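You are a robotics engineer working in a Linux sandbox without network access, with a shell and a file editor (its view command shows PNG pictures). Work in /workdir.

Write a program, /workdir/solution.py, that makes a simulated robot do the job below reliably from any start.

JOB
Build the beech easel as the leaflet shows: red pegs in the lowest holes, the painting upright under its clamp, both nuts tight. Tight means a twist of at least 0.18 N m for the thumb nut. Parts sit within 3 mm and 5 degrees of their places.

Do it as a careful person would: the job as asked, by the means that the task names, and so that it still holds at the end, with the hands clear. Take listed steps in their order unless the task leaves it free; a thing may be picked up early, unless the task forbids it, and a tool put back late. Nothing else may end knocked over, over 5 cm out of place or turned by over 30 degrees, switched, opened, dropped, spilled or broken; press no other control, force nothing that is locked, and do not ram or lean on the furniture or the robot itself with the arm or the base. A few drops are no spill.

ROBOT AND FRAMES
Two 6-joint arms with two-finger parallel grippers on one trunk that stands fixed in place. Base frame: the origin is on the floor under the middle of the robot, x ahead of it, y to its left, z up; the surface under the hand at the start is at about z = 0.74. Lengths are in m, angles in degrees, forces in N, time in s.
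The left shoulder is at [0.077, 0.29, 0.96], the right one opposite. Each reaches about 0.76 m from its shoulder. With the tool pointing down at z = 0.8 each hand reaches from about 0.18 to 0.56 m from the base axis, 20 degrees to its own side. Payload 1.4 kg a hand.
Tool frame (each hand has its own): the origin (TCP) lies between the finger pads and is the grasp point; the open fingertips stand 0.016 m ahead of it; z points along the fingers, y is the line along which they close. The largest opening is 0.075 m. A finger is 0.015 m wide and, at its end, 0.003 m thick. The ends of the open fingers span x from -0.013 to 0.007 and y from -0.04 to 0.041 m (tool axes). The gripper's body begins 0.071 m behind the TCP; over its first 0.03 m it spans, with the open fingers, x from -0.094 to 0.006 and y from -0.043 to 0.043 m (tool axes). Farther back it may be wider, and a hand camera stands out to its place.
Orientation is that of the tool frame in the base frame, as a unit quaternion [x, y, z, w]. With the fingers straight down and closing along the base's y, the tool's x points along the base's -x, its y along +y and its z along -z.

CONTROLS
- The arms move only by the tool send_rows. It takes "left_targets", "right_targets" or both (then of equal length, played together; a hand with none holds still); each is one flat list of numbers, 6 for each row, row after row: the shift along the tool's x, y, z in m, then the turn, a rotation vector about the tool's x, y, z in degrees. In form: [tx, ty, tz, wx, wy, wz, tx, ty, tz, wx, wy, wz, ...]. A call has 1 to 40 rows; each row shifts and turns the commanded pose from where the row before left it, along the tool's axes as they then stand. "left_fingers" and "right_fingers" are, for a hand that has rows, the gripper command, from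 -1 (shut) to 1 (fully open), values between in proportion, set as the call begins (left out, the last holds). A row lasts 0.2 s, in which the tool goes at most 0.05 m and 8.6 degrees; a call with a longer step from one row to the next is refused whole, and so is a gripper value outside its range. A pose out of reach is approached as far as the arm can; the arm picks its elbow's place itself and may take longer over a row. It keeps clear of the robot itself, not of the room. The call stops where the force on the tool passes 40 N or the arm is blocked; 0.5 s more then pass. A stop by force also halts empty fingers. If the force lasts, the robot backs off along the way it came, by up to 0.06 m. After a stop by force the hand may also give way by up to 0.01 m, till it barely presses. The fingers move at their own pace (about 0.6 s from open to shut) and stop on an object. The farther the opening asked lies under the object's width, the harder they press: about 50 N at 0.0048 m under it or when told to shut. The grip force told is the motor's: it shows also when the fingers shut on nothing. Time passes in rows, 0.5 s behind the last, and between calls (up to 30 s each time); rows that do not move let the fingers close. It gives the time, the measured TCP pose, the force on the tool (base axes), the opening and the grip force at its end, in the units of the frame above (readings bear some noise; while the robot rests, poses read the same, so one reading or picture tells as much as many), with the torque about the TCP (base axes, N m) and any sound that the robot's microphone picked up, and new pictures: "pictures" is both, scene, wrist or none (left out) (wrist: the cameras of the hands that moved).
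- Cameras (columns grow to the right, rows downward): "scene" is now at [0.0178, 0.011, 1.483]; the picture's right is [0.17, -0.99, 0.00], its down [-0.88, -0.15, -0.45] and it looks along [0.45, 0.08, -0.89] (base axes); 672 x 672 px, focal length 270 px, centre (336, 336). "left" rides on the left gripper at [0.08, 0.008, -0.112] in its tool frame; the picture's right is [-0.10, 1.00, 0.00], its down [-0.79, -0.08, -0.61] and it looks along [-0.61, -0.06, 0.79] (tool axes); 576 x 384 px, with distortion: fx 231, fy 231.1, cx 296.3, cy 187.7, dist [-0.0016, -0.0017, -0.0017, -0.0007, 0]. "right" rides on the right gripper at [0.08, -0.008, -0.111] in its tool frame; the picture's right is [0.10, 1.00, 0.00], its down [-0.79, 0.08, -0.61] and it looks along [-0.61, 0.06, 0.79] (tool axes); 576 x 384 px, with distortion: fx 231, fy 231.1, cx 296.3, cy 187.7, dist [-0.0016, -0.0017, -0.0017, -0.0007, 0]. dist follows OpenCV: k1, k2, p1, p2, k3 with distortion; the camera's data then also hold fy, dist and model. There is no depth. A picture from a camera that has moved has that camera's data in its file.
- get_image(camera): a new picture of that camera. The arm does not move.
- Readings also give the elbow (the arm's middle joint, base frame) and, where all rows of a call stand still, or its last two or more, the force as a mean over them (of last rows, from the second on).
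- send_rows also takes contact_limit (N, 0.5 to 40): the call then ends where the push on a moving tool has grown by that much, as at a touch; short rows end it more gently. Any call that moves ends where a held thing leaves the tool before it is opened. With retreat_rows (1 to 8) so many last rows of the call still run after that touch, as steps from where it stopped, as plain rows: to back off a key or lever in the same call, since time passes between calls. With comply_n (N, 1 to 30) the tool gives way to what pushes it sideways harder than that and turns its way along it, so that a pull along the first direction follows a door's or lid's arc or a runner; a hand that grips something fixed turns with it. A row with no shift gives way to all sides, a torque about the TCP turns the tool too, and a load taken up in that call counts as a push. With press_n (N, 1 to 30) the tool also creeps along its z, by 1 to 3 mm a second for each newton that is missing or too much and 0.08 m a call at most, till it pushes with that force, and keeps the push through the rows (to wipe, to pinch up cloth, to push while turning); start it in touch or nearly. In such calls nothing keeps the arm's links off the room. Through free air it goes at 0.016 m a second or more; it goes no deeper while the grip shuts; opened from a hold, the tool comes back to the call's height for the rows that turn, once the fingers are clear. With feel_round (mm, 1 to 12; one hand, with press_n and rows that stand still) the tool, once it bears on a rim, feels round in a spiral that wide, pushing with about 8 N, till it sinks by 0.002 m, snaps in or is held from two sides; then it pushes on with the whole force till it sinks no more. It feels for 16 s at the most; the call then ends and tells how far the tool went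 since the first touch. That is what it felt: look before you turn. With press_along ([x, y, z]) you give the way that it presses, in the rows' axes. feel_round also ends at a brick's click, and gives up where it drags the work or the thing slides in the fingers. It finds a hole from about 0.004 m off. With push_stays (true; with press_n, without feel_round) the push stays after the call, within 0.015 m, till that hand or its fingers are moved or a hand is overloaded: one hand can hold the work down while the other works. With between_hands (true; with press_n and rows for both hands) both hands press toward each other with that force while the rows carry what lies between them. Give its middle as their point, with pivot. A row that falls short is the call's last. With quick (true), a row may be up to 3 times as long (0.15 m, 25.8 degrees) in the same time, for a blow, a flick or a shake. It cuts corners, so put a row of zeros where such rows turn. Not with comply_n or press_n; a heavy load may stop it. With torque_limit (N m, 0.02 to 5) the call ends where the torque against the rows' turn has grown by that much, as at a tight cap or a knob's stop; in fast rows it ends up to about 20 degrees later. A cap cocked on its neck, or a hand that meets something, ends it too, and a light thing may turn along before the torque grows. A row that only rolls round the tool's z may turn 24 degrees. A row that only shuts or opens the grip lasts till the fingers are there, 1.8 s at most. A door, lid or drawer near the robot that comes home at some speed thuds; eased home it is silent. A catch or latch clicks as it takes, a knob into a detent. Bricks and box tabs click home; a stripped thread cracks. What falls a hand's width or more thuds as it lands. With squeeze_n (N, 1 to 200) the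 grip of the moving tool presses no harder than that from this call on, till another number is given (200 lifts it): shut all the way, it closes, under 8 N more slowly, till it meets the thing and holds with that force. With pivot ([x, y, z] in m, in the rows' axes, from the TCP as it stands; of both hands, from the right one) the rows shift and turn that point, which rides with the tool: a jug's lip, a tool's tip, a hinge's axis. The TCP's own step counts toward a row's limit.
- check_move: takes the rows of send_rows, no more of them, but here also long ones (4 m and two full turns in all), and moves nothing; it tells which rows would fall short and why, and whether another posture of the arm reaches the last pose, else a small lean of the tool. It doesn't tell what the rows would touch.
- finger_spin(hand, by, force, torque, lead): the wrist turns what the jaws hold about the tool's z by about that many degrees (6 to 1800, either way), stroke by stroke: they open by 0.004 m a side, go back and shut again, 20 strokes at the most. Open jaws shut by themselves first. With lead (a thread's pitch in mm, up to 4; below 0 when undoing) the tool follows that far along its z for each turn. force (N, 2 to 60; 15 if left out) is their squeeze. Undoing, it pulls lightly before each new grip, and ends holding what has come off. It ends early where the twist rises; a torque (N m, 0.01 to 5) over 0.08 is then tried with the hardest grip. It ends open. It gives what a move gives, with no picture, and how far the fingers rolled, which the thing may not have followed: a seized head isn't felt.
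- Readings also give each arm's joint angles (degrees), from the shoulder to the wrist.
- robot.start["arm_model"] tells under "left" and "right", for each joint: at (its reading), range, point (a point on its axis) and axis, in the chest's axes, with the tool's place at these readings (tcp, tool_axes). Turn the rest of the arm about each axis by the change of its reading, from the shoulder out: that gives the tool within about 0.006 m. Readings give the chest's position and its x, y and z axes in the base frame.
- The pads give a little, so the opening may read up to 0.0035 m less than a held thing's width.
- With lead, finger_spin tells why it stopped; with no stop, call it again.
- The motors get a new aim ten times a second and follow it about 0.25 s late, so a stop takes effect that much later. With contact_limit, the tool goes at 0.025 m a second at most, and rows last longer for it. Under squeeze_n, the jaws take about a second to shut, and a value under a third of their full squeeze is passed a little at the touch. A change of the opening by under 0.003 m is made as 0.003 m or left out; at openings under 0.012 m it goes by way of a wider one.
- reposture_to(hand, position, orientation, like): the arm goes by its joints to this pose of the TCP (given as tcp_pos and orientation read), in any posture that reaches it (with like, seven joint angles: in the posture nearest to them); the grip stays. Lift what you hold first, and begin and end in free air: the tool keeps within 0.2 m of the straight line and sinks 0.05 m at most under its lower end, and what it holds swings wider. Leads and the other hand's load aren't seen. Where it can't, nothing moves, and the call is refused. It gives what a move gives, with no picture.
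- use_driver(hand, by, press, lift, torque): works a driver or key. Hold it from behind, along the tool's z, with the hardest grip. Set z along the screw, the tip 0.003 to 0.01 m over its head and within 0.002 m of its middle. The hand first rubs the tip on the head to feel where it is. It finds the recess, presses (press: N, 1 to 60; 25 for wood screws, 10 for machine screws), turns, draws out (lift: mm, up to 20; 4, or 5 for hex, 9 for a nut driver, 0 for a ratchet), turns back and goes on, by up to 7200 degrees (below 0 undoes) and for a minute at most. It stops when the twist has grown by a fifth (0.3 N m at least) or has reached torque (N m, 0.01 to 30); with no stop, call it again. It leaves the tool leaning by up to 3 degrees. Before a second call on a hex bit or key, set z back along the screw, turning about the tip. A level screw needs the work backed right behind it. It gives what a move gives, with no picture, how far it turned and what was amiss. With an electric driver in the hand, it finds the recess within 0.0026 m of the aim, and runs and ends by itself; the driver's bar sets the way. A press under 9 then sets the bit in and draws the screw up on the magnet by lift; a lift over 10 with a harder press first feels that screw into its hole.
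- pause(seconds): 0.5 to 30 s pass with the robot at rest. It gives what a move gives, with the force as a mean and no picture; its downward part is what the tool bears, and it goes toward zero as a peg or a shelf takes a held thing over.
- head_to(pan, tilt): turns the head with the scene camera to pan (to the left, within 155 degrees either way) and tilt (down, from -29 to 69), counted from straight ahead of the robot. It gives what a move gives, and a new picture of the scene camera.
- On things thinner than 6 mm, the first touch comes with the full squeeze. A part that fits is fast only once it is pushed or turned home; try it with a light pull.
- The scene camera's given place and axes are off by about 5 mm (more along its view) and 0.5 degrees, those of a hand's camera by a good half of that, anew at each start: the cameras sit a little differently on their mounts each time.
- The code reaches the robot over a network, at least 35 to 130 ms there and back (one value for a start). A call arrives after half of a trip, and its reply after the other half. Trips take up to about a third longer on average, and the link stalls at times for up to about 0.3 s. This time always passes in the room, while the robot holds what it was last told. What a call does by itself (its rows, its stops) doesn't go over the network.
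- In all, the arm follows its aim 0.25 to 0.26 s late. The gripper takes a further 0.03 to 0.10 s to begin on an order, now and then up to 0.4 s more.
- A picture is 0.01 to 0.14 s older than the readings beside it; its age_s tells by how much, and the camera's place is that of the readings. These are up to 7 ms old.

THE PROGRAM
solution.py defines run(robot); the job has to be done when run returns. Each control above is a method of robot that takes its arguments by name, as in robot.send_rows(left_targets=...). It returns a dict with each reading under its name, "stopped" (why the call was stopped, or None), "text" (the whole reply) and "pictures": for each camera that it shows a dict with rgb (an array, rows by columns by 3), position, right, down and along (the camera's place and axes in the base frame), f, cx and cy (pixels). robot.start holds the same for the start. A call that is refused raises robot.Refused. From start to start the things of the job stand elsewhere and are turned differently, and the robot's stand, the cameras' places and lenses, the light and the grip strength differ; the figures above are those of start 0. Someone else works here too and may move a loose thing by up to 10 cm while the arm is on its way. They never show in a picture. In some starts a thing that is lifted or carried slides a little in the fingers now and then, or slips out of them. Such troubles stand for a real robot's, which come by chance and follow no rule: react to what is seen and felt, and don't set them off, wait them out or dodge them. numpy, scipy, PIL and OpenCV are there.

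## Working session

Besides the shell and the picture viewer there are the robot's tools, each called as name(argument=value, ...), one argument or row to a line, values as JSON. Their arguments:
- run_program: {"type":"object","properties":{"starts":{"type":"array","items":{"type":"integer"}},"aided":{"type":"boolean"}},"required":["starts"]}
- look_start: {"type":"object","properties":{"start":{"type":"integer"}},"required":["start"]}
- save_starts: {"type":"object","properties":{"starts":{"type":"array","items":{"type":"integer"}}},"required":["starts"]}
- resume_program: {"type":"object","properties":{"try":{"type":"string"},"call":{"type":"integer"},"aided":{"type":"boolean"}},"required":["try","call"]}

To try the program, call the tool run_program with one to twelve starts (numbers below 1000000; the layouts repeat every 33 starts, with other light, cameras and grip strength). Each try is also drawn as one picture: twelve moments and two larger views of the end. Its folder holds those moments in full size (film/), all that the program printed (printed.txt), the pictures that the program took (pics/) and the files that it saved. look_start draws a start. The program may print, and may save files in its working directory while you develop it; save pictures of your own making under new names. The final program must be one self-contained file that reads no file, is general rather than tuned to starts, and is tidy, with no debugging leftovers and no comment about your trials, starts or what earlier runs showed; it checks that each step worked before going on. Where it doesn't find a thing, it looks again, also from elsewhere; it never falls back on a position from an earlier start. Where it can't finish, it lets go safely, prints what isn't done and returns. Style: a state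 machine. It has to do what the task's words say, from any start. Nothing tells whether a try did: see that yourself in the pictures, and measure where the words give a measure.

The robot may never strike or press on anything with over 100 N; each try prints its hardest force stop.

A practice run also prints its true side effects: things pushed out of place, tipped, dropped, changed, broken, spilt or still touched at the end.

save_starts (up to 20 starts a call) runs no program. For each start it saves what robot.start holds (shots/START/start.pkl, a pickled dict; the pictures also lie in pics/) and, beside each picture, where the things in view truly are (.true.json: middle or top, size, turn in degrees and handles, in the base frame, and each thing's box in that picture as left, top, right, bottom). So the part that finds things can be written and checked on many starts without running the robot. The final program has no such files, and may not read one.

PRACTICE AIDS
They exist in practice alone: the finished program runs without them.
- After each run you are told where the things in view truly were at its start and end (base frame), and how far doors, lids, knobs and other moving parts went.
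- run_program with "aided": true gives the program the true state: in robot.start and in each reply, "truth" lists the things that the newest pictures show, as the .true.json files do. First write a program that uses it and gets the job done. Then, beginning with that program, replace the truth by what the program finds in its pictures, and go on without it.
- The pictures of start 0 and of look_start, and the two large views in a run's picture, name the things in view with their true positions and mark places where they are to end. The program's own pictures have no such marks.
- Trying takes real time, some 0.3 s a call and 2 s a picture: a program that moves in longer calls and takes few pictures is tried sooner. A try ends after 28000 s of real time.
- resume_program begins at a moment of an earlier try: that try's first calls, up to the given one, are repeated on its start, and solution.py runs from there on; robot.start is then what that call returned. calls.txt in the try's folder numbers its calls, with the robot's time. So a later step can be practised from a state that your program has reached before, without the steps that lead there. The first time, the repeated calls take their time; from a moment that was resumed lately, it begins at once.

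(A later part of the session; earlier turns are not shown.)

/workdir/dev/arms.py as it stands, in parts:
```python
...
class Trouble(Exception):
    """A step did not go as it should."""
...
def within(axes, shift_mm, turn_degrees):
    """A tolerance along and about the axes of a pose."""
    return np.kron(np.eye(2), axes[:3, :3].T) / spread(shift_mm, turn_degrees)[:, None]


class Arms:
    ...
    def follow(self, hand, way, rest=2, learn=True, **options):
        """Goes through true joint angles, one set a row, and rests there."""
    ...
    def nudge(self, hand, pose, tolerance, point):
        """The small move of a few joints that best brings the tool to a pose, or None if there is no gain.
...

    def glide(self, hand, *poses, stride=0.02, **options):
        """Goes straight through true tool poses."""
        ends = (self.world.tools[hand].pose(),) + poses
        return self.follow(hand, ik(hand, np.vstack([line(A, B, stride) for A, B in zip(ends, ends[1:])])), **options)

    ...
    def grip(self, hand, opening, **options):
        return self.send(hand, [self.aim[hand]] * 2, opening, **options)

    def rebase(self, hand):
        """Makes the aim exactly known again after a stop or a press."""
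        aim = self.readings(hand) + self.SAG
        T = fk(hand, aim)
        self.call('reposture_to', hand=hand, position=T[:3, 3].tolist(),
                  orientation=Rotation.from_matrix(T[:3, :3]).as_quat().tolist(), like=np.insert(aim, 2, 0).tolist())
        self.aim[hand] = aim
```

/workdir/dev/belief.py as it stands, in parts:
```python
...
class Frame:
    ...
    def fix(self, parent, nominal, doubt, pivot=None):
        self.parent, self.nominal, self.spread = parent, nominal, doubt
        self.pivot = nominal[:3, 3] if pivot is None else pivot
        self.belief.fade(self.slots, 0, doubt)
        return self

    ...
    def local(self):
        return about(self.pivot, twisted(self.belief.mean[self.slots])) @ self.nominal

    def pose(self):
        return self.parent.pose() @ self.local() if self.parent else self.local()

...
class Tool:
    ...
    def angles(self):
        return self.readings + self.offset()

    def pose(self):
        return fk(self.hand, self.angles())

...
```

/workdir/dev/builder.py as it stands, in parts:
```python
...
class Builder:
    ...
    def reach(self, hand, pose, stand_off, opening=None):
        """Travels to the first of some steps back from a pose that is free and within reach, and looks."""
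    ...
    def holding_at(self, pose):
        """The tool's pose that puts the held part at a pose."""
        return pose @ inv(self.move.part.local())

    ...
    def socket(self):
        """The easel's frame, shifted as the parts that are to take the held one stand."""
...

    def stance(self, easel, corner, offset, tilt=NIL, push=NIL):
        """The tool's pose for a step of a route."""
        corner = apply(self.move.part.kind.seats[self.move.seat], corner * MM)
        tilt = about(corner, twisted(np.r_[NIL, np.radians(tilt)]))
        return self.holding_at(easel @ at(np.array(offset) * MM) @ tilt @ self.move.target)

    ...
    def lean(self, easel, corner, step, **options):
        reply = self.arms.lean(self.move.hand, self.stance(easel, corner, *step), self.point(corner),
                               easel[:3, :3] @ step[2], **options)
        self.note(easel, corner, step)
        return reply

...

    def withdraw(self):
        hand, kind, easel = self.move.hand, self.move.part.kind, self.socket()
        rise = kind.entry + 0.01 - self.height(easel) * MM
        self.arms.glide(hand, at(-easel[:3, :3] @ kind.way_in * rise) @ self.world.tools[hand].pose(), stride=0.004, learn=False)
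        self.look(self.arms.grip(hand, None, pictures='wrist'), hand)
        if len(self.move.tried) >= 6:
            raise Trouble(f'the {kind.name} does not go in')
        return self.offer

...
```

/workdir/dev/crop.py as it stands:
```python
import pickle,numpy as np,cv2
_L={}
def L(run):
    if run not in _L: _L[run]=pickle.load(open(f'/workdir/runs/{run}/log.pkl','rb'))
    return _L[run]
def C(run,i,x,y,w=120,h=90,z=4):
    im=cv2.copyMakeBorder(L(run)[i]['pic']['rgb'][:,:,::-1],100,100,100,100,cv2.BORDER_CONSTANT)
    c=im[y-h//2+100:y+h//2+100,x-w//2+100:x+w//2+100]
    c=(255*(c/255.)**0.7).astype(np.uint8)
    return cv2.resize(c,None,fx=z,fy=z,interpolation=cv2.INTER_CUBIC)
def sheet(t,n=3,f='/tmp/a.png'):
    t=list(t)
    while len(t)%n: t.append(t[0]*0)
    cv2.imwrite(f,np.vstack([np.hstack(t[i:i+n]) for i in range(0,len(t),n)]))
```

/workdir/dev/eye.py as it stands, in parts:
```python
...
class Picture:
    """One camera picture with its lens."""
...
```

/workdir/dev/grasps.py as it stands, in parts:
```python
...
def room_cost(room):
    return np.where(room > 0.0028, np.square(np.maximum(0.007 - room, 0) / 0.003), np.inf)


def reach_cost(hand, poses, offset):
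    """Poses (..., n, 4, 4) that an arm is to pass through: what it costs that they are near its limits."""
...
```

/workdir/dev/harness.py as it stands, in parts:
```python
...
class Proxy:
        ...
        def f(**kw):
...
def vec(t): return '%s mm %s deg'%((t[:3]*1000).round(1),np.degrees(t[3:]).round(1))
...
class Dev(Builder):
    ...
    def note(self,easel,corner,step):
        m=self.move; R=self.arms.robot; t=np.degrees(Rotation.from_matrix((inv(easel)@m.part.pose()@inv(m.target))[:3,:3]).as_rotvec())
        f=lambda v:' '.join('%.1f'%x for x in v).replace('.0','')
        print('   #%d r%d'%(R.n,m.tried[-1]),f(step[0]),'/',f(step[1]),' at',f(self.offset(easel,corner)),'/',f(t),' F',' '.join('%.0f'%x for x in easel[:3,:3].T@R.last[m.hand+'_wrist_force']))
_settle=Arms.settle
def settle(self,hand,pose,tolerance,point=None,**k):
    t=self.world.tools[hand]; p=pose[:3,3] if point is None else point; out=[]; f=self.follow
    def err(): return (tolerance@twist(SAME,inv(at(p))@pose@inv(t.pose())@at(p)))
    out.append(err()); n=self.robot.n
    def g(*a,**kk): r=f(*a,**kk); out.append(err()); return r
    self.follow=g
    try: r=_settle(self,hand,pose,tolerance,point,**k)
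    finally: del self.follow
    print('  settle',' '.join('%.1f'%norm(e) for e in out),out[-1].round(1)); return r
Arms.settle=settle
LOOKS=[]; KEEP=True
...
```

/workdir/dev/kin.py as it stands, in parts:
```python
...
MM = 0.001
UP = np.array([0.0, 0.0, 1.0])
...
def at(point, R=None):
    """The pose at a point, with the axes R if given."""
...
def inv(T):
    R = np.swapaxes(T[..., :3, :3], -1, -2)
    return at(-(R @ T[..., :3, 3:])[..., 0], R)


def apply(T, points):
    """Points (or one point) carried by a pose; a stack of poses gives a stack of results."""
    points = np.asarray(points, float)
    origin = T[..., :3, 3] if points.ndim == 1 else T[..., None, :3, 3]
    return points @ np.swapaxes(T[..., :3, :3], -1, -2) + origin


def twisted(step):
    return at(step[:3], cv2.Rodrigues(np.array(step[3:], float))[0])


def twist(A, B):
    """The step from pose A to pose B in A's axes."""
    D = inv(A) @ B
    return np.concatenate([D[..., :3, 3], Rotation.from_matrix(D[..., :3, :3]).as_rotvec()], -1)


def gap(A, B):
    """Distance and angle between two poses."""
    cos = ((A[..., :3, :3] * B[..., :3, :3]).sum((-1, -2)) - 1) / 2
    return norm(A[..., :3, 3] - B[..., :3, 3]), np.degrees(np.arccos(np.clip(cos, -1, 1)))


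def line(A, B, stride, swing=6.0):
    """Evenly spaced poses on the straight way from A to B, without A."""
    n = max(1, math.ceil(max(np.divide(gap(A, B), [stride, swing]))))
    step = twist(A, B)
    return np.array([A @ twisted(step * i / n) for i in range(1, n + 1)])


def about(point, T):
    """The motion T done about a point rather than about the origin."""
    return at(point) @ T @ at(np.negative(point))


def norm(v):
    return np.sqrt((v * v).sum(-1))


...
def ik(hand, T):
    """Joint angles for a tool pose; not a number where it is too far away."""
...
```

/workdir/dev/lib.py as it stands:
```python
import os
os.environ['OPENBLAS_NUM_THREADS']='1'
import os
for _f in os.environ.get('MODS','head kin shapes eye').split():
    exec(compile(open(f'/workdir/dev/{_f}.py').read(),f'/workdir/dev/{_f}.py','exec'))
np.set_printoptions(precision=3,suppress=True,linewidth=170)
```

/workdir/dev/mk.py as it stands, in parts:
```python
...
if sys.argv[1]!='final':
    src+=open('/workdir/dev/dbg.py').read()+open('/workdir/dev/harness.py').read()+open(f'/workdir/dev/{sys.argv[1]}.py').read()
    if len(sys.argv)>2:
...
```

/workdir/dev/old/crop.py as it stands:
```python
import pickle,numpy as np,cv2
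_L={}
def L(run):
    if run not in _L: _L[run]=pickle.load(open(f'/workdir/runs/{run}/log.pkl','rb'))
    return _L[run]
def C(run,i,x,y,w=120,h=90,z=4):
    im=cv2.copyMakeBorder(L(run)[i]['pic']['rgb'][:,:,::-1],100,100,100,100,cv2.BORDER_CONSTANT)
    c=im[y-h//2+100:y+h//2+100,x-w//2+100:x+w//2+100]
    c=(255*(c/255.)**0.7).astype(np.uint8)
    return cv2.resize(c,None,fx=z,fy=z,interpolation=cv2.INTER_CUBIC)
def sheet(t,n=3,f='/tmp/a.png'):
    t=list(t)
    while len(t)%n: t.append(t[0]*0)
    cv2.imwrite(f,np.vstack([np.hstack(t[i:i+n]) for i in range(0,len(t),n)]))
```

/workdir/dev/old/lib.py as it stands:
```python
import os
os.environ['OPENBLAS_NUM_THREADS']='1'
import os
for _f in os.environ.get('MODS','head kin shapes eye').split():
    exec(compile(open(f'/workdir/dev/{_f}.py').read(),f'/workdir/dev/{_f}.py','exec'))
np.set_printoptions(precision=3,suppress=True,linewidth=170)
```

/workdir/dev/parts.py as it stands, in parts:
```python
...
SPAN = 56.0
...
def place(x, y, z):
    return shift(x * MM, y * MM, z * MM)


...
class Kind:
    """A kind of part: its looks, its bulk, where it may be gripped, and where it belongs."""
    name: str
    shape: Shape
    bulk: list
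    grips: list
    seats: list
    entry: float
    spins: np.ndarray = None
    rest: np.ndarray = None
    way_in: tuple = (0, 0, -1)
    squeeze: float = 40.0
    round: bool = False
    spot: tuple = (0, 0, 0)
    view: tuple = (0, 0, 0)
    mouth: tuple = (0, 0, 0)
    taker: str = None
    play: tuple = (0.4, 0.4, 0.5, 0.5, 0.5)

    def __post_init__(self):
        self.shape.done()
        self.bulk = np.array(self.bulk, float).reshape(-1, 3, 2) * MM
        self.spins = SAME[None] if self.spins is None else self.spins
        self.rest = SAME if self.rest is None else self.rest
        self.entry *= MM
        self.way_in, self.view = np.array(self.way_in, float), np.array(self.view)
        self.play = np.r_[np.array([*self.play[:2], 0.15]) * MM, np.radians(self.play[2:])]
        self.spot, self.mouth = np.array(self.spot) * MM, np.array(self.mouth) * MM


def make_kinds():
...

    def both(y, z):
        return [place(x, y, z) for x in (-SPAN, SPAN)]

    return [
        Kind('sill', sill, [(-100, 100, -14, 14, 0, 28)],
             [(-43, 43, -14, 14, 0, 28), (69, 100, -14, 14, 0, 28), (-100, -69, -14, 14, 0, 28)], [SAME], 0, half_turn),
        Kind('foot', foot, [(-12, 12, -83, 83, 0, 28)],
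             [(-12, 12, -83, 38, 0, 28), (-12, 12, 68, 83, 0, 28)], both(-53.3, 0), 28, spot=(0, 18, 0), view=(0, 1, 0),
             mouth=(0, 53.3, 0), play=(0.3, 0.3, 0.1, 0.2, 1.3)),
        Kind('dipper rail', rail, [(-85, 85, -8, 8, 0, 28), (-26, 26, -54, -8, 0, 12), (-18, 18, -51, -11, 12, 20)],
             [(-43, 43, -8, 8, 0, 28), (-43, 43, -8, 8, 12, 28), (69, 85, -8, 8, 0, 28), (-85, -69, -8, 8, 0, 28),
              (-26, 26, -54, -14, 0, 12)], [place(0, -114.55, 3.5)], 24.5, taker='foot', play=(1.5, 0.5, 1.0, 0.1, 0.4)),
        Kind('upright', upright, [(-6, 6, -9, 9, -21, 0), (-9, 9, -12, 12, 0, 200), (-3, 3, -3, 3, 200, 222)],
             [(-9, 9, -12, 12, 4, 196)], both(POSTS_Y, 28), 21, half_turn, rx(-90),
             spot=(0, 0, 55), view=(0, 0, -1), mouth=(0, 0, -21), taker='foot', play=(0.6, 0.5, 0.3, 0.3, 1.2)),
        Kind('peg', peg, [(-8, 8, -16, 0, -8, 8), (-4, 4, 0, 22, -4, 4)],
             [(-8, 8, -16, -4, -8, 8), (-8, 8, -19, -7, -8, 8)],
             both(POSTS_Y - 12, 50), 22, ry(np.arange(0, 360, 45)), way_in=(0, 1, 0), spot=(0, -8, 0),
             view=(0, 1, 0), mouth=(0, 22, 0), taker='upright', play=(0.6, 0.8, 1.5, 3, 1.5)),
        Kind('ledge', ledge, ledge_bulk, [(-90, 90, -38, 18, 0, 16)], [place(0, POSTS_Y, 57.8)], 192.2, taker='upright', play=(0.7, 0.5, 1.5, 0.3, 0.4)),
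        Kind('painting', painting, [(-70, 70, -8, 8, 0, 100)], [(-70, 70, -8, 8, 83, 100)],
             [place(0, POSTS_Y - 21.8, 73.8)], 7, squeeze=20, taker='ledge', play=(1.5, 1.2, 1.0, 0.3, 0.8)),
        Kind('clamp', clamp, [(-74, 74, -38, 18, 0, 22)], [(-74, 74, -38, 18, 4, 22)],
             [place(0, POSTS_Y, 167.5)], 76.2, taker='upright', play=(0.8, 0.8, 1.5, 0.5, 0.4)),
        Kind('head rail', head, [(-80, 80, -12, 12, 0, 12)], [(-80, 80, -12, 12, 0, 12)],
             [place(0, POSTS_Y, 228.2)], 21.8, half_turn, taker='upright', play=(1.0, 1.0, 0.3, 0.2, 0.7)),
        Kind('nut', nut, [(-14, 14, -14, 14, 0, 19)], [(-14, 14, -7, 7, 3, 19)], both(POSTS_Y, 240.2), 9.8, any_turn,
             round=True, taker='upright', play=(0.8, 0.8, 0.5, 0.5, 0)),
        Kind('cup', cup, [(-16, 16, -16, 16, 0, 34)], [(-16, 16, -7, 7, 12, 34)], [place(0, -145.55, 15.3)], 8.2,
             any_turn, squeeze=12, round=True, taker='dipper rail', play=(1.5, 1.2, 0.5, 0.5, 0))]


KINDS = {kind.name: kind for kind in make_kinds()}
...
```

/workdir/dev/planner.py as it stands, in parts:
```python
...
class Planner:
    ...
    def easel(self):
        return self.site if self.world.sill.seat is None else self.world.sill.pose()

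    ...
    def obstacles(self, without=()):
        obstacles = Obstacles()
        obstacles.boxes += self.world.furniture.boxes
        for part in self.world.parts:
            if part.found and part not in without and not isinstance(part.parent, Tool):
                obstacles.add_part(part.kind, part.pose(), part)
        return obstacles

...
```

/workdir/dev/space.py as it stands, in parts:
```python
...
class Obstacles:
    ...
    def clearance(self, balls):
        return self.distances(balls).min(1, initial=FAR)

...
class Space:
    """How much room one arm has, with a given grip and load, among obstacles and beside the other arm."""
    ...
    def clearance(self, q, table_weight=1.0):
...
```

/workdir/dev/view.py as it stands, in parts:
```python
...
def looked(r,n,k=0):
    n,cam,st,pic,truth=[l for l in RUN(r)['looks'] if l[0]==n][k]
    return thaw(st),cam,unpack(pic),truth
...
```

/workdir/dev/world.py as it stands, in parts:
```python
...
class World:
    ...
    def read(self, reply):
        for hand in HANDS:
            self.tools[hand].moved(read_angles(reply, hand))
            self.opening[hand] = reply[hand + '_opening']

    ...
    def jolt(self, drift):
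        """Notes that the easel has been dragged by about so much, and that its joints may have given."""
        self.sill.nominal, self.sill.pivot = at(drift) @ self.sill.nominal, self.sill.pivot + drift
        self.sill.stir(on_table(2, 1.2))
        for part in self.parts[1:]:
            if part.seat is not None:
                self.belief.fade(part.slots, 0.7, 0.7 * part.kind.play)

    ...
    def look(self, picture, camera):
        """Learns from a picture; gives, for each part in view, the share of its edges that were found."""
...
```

View /tmp/a.png

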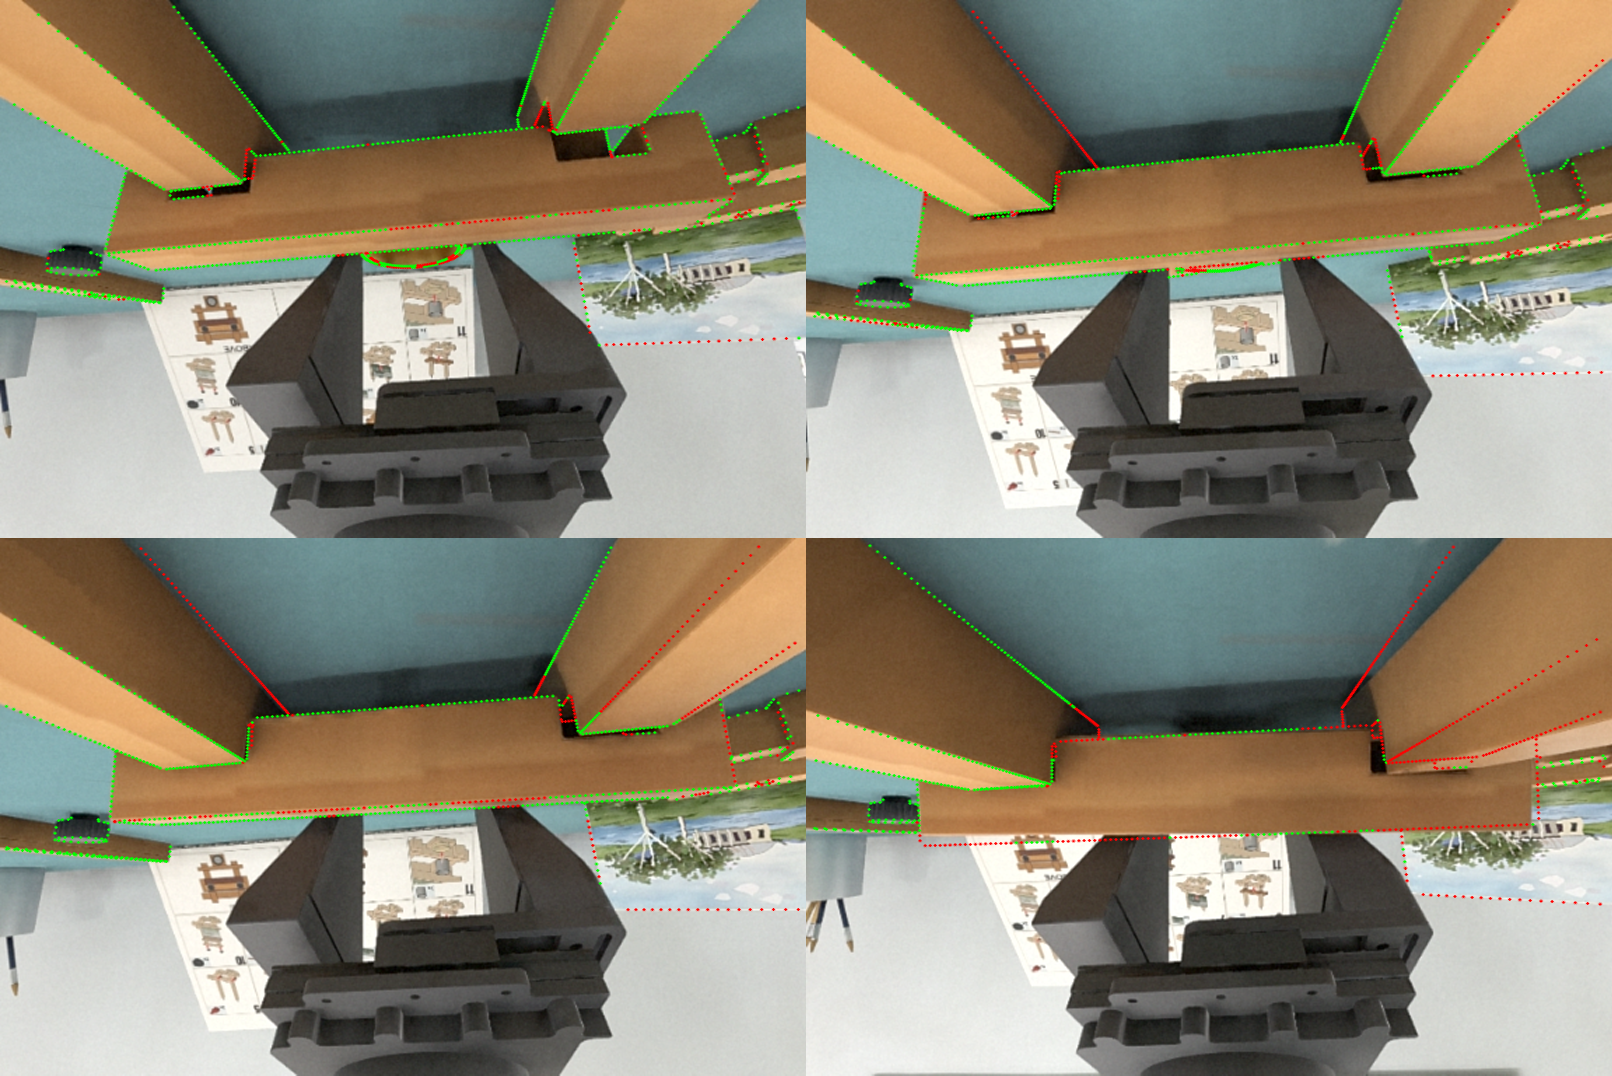

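```bash
cd /workdir/dev; cat > /tmp/t.py <<'E'
from view import *
R='026_start0'
for n in (149,154,169,171,173,183,191,192):
  for k in range(1):
    try: b,cam,pic,truth=looked(R,n)
    except IndexError: continue
    m=b.move; before=m.part.local(); b.world.look(Picture(pic),cam)
    out='%d inhand %s'%(n,vec(twist(before,m.part.local())))
    if b.world.sill.seat is not None:
        e=b.planner.easel(); t=twist(e@m.target,m.part.pose()); out+=' | rel '+vec(t)+' feet yaw %s'%[np.degrees(b.world.belief.mean[p.slots[5]]).round(1) for p in b.world.parts[1:3]]
    print(out,[(t['name'][-4:],t['centre'][2],t['yaw'],t['tilt']) for t in truth if t['name'] in('easel foot','dipper rail','easel sill')])
print(b.move.grasp.poses.round(3),b.move.grasp.overlap)
E
python3 -c "exec(open('/tmp/t.py').read())"; ls -la --time-style=full-iso ../runs/026_start0/pics | sed -n '4p;$p'; ls -la --time-style=full-iso ../runs/026_start0/ | head -8
```

```text
149 inhand [0.  0.1 0.1] mm [ 0.1 -0.1  0. ] deg | rel [-0.1  4.5 24.2] mm [-8.7 -0.2 -0.5] deg feet yaw [np.float64(1.2), np.float64(-0.1)] [('sill', 0.754, 93.0, 0), ('foot', 0.754, 94.0, 0), ('foot', 0.778, 93.0, 9), ('rail', 0.754, -69.0, 0)]
154 inhand [0.  0.1 0.1] mm [ 0.1 -0.   0. ] deg | rel [-0.5  4.5 23.9] mm [-8.2 -0.  -1.1] deg feet yaw [np.float64(-1.1), np.float64(-0.1)] [('sill', 0.754, 95.0, 0), ('foot', 0.754, 93.0, 0), ('foot', 0.778, 93.0, 8), ('rail', 0.754, -69.0, 0)]
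169 inhand [-0.1  0.2  1.6] mm [-0.4 -0.2  0.2] deg | rel [-224.4  144.5   35.5] mm [  -1.5    0.4 -160.4] deg feet yaw [np.float64(0.7), np.float64(0.1)] [('sill', 0.754, 92.0, 0), ('foot', 0.754, 92.0, 0), ('foot', 0.754, 92.0, 0), ('rail', 0.791, -69.0, 1)]
171 inhand [ 0.  0. -0.] mm [ 0.2 -0.1  0.1] deg | rel [-3.6 -0.5 58.2] mm [ 1.3 -8.4 -0.6] deg feet yaw [np.float64(0.7), np.float64(0.1)] [('sill', 0.754, 92.0, 0), ('foot', 0.754, 92.0, 0), ('foot', 0.754, 92.0, 0), ('rail', 0.815, 91.0, 9)]
173 inhand [0. 0. 0.] mm [ 0.1 -0.   0. ] deg | rel [-4.8 -3.7 36.2] mm [ 0.6 -8.1 -0. ] deg feet yaw [np.float64(0.7), np.float64(0.1)] [('sill', 0.754, 92.0, 0), ('foot', 0.754, 92.0, 0), ('foot', 0.754, 92.0, 0), ('rail', 0.793, 92.0, 8)]
183 inhand [0.  0.5 4.2] mm [ 4.6 -0.  -0. ] deg | rel [ 0.7  0.  21.6] mm [-6.3 -0.1 -0.7] deg feet yaw [np.float64(0.2), np.float64(0.4)] [('sill', 0.754, 92.0, 0), ('foot', 0.758, 93.0, 3), ('foot', 0.754, 93.0, 0), ('rail', 0.782, 92.0, 6)]
191 inhand [0.1 0.2 5.4] mm [ 4.3  0.1 -0.1] deg | rel [-2.8 -0.6 12.5] mm [ 1.6 -0.5  0.4] deg feet yaw [np.float64(0.4), np.float64(0.3)] [('sill', 0.754, 92.0, 0), ('foot', 0.754, 91.0, 0), ('foot', 0.757, 93.0, 2), ('rail', 0.769, 92.0, 5)]
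192 inhand [0.4 1.1 3.3] mm [ 6.4 -1.5 -0.2] deg | rel [-1.   0.8 11.2] mm [ 5.7 -1.6  1. ] deg feet yaw [np.float64(0.5), np.float64(1.0)] [('sill', 0.754, 92.0, 0), ('foot', 0.754, 91.0, 0), ('foot', 0.759, 92.0, 4), ('rail', 0.767, 91.0, 7)]
[[ 0.     1.     0.    -0.   ]
 [ 0.866  0.    -0.5   -0.042]
 [-0.5   -0.    -0.866  0.02 ]
 [ 0.     0.     0.     1.   ]] 0.028867513459481287
-rw-r--r-- 1 agent agent    281 1970-01-01 00:00:00.000000000 +0000 000_left.json
-rw-r--r-- 1 agent agent 333156 1970-01-01 00:00:00.000000000 +0000 238_left.png
total 39800
drwxr-xr-x  4 agent agent     4096 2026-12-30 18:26:49.729613408 +0000 .
drwxr-xr-x 36 agent agent     4096 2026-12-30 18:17:34.917590007 +0000 ..
-rw-r--r--  1 agent agent     4247 1970-01-01 00:00:00.000000000 +0000 calls.txt
drwxr-xr-x  2 agent agent     4096 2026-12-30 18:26:49.633613404 +0000 film
-rw-r--r--  1 agent agent  1094072 1970-01-01 00:00:00.000000000 +0000 film.png
-rw-r--r--  1 agent agent 39516832 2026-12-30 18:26:31.077612621 +0000 log.pkl
drwxr-xr-x  2 agent agent     4096 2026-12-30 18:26:31.028057227 +0000 pics
```

```bash
cd /workdir/dev; cat > routes.py <<'E'


# ---------------------------------------------------------------- ways into the seats
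# A tight joint is entered tilted: one corner is dipped in beside its place, slid to the wall, sunk and righted.
# Offsets from the seat are in mm and tilts are rotation vectors, both in the easel's axes.

X, Y, NIL = np.array([1.0, 0, 0]), np.array([0, 1.0, 0]), np.zeros(3)


@dataclass
class Step:
    """Where a corner is to go. Along `wall` it meets a wall on the way, which may yield with the whole easel."""
    offset: np.ndarray
    tilt: np.ndarray = (0, 0, 0)
    wall: np.ndarray = (0, 0, 0)
    tries: int = 2
    squeeze: float = None


@dataclass
class Stage:
    """Steps of a corner, the first touching nothing, that are to take the part's mouths below a height."""
    corner: np.ndarray
    steps: list
    below: float


def hook(way, rim, width, toward, tilt, depth, offset=NIL, lean=NIL):
    """The steps that hook an edge of some width into its hole."""
    dip, tilt = 0.5 * (width - 3) * math.tan(math.radians(tilt)), lean + np.cross(toward * tilt, way)
    return [Step(offset - 3.5 * toward - way * (rim + 3), tilt),
            Step(offset - 3.5 * toward - way * (rim - dip), tilt, tries=3),
            Step(offset + 4 * toward - way * (rim - dip), tilt, toward, 3),
            Step(offset + 3.5 * toward - way * (rim - depth), lean + 0.8 * (tilt - lean), toward)]


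def foot_route(side, seat):
    pitch, yaw = -10 * X, UP * (1 if seat == 0 else -1)
    across = hook(-UP, 28, 24, side * X, 12, 8, 5 * Y, pitch) + [Step((0, 5, 17), pitch, tries=1)]
    along = [Step((0, 4, 16.4), pitch, tries=3), Step((0, -4, 16.4), pitch + yaw, -Y, 3),
             Step((0, -3.5, 9.5), 0.8 * pitch + 1.5 * yaw, -Y), Step((0, 0, 6), 1.5 * yaw, tries=1)]
    return [Stage(np.array([12 * side, 38.7, 0]), across, 23.5), Stage(np.array([0, 38.7, 0]), along, 10.5)]


def rail_route(side):
    def step(x, z, roll, **options):
        return Step((side * x, -6, z), -side * roll * Y, **options)

    corner = np.array([-43.4 * side, 0, 0])
    near = hook(-UP, 21, 24, side * X, -12, 6, -6 * Y + 7 * UP)
    far = [step(0, 17, 8), step(-5, 17, 7), step(-5, 16, 1, tries=1, squeeze=10), step(7, 15, 0, tries=3),
           step(6, 13, -4, tries=1), step(0, 14, -4, tries=1)]
    back = hook(-UP, 12.2, 16, Y, 15, 6.5) + [Step((0, 1, 3), tries=1)]
    return [Stage(corner, near, 45), Stage(corner, far, 20), Stage(np.array([0, 8, 12.3]), back, 8)]


def upright_route(x, y):
    tilt = np.cross(12 * x * X + 9 * y * Y, -UP)
    steps = [Step((-2.7 * x, -3 * y, 24), tilt), Step((-2.7 * x, -3 * y, 19.7), tilt, tries=3),
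             Step((3 * x, -1.5 * y, 19.7), tilt, x * X), Step((1.2 * x, 4.5 * y, 19.5), tilt, y * Y),
             Step((3 * x, 2.5 * y, 16), 0.6 * tilt, x * X + y * Y), Step((1.5 * x, 1.5 * y, 11), 0.15 * tilt, tries=1)]
    return [Stage(np.array([6 * x, 9 * y, -21]), steps, 16.5)]


def peg_route(toward):
    steps = hook(Y, 22, 7.4, toward, 18, 4) + [Step(1.5 * toward - 14 * Y, np.cross(3 * toward, Y), tries=1)]
    return [Stage(22 * Y + 3.7 * toward, steps, 18)]


def straight_route(kind, aside):
    way, rim = kind.way_in, kind.entry / MM
    depth = min(rim + 1, 14)
    return [Stage(kind.mouths[0] * (len(kind.mouths) == 1) / MM,
                  [Step(aside - way * (rim + 3), tries=4), Step(aside - way * (rim - depth), tries=1)], rim - depth / 2)]


@functools.cache
def routes_of(name, seat):
    """The routes into a seat, each a list of stages."""
    signs = list(itertools.product((1, -1), repeat=2))
    if name == 'foot':
        return [foot_route(side, seat) for side in (1, -1)]
    if name == 'dipper rail':
        return [rail_route(side) for side in (1, -1)]
    if name == 'upright':
        return [upright_route(*sign) for sign in signs]
    if name == 'peg':
        return [peg_route(toward) for toward in (UP, X, -X, -UP)]
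    return [straight_route(KINDS[name], 1.2 * (x * X + y * Y)) for x, y in [(0, 0)] + signs]
E
python3 - <<'E'
s=open('/workdir/dev/routes.py').read()
s=s.replace('''    near = hook(-UP, 21, 24, side * X, -12, 6, -6 * Y + 7 * UP)
''','''    near = [step(-4, 33, 12), step(-4, 27.1, 12, tries=3), step(3, 27.1, 12, tries=3), step(5, 18, 8)]
''')
s=s.replace("Stage(corner, near, 45)","Stage(corner, near, 38)")
open('/workdir/dev/routes.py','w').write(s)
s=open('/workdir/dev/parts.py').read()
s=s.replace("    mouth: tuple = (0, 0, 0)\n","    mouths: tuple = ((0, 0, 0),)\n").replace("self.spot, self.mouth = np.array(self.spot) * MM, np.array(self.mouth) * MM","self.spot, self.mouths = np.array(self.spot) * MM, np.array(self.mouths) * MM\n        self.mouth = self.mouths.mean(0)")
s=s.replace("mouth=(0, 53.3, 0)","mouths=[(0, 53.3, 0)]").replace("mouth=(0, 0, -21)","mouths=[(0, 0, -21)]").replace("mouth=(0, 22, 0)","mouths=[(0, 22, 0)]")
s=s.replace("24.5, taker='foot',","24.5, mouths=posts, taker='foot',").replace("192.2, taker=","192.2, mouths=posts, taker=").replace("76.2, taker=","76.2, mouths=posts, taker=").replace("21.8, half_turn, taker=","21.8, half_turn, mouths=posts, taker=").replace("7, squeeze=20, taker=","7, squeeze=20, mouths=posts, taker=")
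s=s.replace("    def both(y, z):","    posts = [(-SPAN, 0, 0), (SPAN, 0, 0)]\n\n    def both(y, z):")
s=s.replace("squeeze: float = 40.0","squeeze: float = 60.0")
s=s.replace(''', (69, 85, -8, 8, 0, 28), (-85, -69, -8, 8, 0, 28),
              (-26, 26, -54, -14, 0, 12)], [place(0, -114.55, 3.5)], 24.5,''',''', (69, 85, -8, 8, 0, 28), (-85, -69, -8, 8, 0, 28)],
             [place(0, -114.55, 3.5)], 24.5,''')
open('/workdir/dev/parts.py','w').write(s)

s=open('/workdir/dev/arms.py').read()
a=s.index('    def settle(self'); b=s.index('    def glide(self')
s=s[:a]+'''    def settle(self, hand, pose, tolerance, point=None, tries=4, **options):
        """Nudges the tool toward a pose until it is near enough, or so many times."""
        tool = self.world.tools[hand]
        for _ in range(tries):
            if gap(tool.pose(), pose)[1] > 3.5:
                self.glide(hand, pose, stride=0.003, swing=1.2, learn=False, **options)
                continue
            change = self.nudge(hand, pose, tolerance, pose[:3, 3] if point is None else point)
            if change is None:
                break
            count = math.ceil(np.abs(change).max() / 0.8)
            self.follow(hand, tool.angles() + np.outer(steps(0, count, 1)[1:] / count, change), rest=3, **options)

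'''+s[b:]
s=s.replace("stride=0.02, **options):","stride=0.02, swing=6.0, **options):").replace("line(A, B, stride) for","line(A, B, stride, swing) for")
open('/workdir/dev/arms.py','w').write(s)

s=open('/workdir/dev/builder.py').read()
a=s.index('    def stance(self'); b=s.index('    def withdraw(self):')
s=s[:a]+'''    def stance(self, easel, corner, step):
        """The tool's pose for a step of a route."""
        corner = apply(self.move.part.kind.seats[self.move.seat], corner * MM)
        tilt = about(corner, twisted(np.r_[NIL, np.radians(step.tilt)]))
        return self.holding_at(easel @ at(np.array(step.offset) * MM) @ tilt @ self.move.target)

    def point(self, corner):
        """Where a corner of the held part is."""
        move = self.move
        return apply(move.part.pose() @ inv(move.target) @ move.part.kind.seats[move.seat], corner * MM)

    def offset(self, easel, corner):
        """How far a corner of the held part is from its place (mm)."""
        return apply(inv(easel @ self.move.part.kind.seats[self.move.seat]), self.point(corner)) / MM - corner

    def height(self):
        """How far the held part still has to go in (mm)."""
        kind = self.move.part.kind
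        return (-self.offset(self.socket(), kind.mouths / MM) @ kind.way_in).max()

    def reach_step(self, easel, corner, step):
        way, wall = np.abs(self.move.part.kind.way_in), np.abs(step.wall)
        options = {'squeeze_n': step.squeeze} if step.squeeze else {}
        self.arms.settle(self.move.hand, self.stance(easel, corner, step),
                         within(easel, 0.9 - 0.3 * way + 0.5 * wall, (2, 2, 0.7)), self.point(corner), step.tries, **options)
        self.note(easel, corner, step)

    def note(self, easel, corner, step):
        pass

    def offer(self):
        """Chooses a route that the arm can follow and brings the part to its beginning."""
        move, hand, kind = self.move, self.move.hand, self.move.part.kind
        tool, easel, routes, costs = self.world.tools[hand], self.socket(), routes_of(kind.name, move.seat), []
        space = Space(hand, self.world.opening[hand], self.planner.obstacles())
        for k, route in enumerate(routes):
            poses = np.array([self.stance(easel, stage.corner, step) for stage in route for step in stage.steps])
            cost = reach_cost(hand, poses, tool.offset())
            if np.isfinite(cost):
                cost += room_cost(space.clearance(ik(hand, poses)).min() + 0.003)
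            lever = norm(self.point(route[0].corner) - tool.pose()[:3, 3])
            costs.append(min(cost, 50) + 3 * move.tried.count(k) + lever / 0.004)
        move.tried.append(int(np.argmin(costs)))
        self.route, self.engaged, self.repeats = list(routes[move.tried[-1]]), False, 0
        back = [at(-easel[:3, :3] @ kind.way_in * distance) for distance in (0.025, 0.012, 0.004)]
        if len(move.tried) == 1:
            first = self.stance(easel, self.route[0].corner, self.route[0].steps[0])
            self.reach(hand, first, [lambda T, step=step: step @ T for step in back])
        return self.align

    def align(self):
        hand, kind, stage = self.move.hand, self.move.part.kind, self.route[0]
        self.arms.rebase(hand)
        easel = self.socket()
        above = at(-easel[:3, :3] @ kind.way_in * (0 if self.engaged else 0.004)) @ self.stance(easel, stage.corner, stage.steps[0])
        self.look(self.arms.glide(hand, above, stride=0.004, swing=1.5, pictures='wrist'), hand)
        return self.insert

    def insert(self):
        hand, stage, start = self.move.hand, self.route[0], self.socket()
        easel, learned = start, self.arms.learned[hand].copy()
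        for step in stage.steps:
            self.reach_step(easel, stage.corner, step)
            beyond = np.clip(self.offset(easel, stage.corner) * step.wall - 0.5, -1.5, 8)
            easel = easel @ at(beyond * step.wall * MM)
        self.arms.learned[hand] = learned
        self.world.jolt(easel[:3, 3] - start[:3, 3])
        self.look(self.arms.grip(hand, 0.0, squeeze_n=self.move.part.kind.squeeze, pictures='wrist'), hand)
        self.note(self.socket(), stage.corner, None)
        if self.height() < stage.below:
            self.route, self.engaged, self.repeats = self.route[1:], True, 0
            return self.align if self.route else self.seat
        self.repeats += 1
        return self.align if self.engaged and self.repeats < 5 else self.withdraw

    def seat(self):
        """Takes the entered part the rest of the way."""
        move, hand, part = self.move, self.move.hand, self.move.part
        mouth = part.kind.mouth / MM
        for push in (1.0, 2.5, 4.0):
            easel = self.socket()
            reply = self.arms.lean(hand, self.stance(easel, mouth, Step(NIL)), self.point(mouth),
                                   easel[:3, :3] @ part.kind.way_in * push, pictures='wrist')
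            self.world.jolt(NIL)
            self.look(reply, hand)
            self.note(self.socket(), mouth, None)
            if self.height() < 1.8:
                part.fix(self.world.sill, move.target, part.kind.play, apply(move.target, part.kind.mouth))
                part.seat = move.seat
                return self.release
        raise Trouble(f'the {part.kind.name} does not go home')

'''+s[b:]
s=s.replace("self.height(easel) * MM","self.height() * MM")
open('/workdir/dev/builder.py','w').write(s)
s=open('/workdir/dev/harness.py').read()
s=s.replace("f(step[0]),'/',f(step[1]),' at'","(f(step.offset)+' / '+f(step.tilt)) if step else 'SEEN h=%.1f'%self.height(),' at'")
s=s.replace("    print('  settle',","    if point is None: print('  settle',").replace("def settle(self,hand,pose,tolerance,point=None,**k):","def settle(self,hand,pose,tolerance,point=None,*a,**k):").replace("tolerance,point,**k)\n    finally: del self.follow\n","tolerance,point,*a,**k)\n    finally: del self.follow\n").replace("out[-1].round(1)); return r","out[-1].round(1))\n    return r")
open('/workdir/dev/harness.py','w').write(s)
E
grep -n "mouth" parts.py | cut -c1-160; grep -n "^#.*choose" ../runs/026_start0/printed.txt | tail -5; timeout 500 python3 t_plan.py 0 | tail -3
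```

```text
35:    mouths: tuple = ((0, 0, 0),)
47:        self.spot, self.mouths = np.array(self.spot) * MM, np.array(self.mouths) * MM
48:        self.mouth = self.mouths.mean(0)
89:             mouths=[(0, 53.3, 0)], play=(0.3, 0.3, 0.1, 0.2, 1.3)),
92:             [place(0, -114.55, 3.5)], 24.5, mouths=posts, taker='foot', play=(1.5, 0.5, 1.0, 0.1, 0.4)),
95:             spot=(0, 0, 55), view=(0, 0, -1), mouths=[(0, 0, -21)], taker='foot', play=(0.6, 0.5, 0.3, 0.3, 1.2)),
99:             view=(0, 1, 0), mouths=[(0, 22, 0)], taker='upright', play=(0.6, 0.8, 1.5, 3, 1.5)),
100:        Kind('ledge', ledge, ledge_bulk, [(-90, 90, -38, 18, 0, 16)], [place(0, POSTS_Y, 57.8)], 192.2, mouths=posts, taker='upright', play=(0.7, 0.5, 1.5, 
102:             [place(0, POSTS_Y - 21.8, 73.8)], 7, squeeze=20, mouths=posts, taker='ledge', play=(1.5, 1.2, 1.0, 0.3, 0.8)),
104:             [place(0, POSTS_Y, 167.5)], 76.2, mouths=posts, taker='upright', play=(0.8, 0.8, 1.5, 0.5, 0.4)),
106:             [place(0, POSTS_Y, 228.2)], 21.8, half_turn, mouths=posts, taker='upright', play=(1.0, 1.0, 0.3, 0.2, 0.7)),
59:#68 203s choose 
70:#78 241s choose 
110:#117 334s choose 
121:#129 378s choose 
158:#162 462s choose Traceback (most recent call last):
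  File "/workdir/dev/t_plan.py", line 37, in <module>
    for s in map(int,sys.argv[1:]): dry(s)
                                    ~~~^^^
  File "/workdir/dev/t_plan.py", line 19, in dry
    ok=P.choose_site(); ts=time.time()-t
  File "/workdir/dev/planner.py", line 120, in choose_site
    + fittings.cost[some]).min(1))
                           ~~~^^^
    return umr_minimum(a, axis, None, out, keepdims, initial, where)
ValueError: zero-size array to reduction operation minimum which has no identity
```

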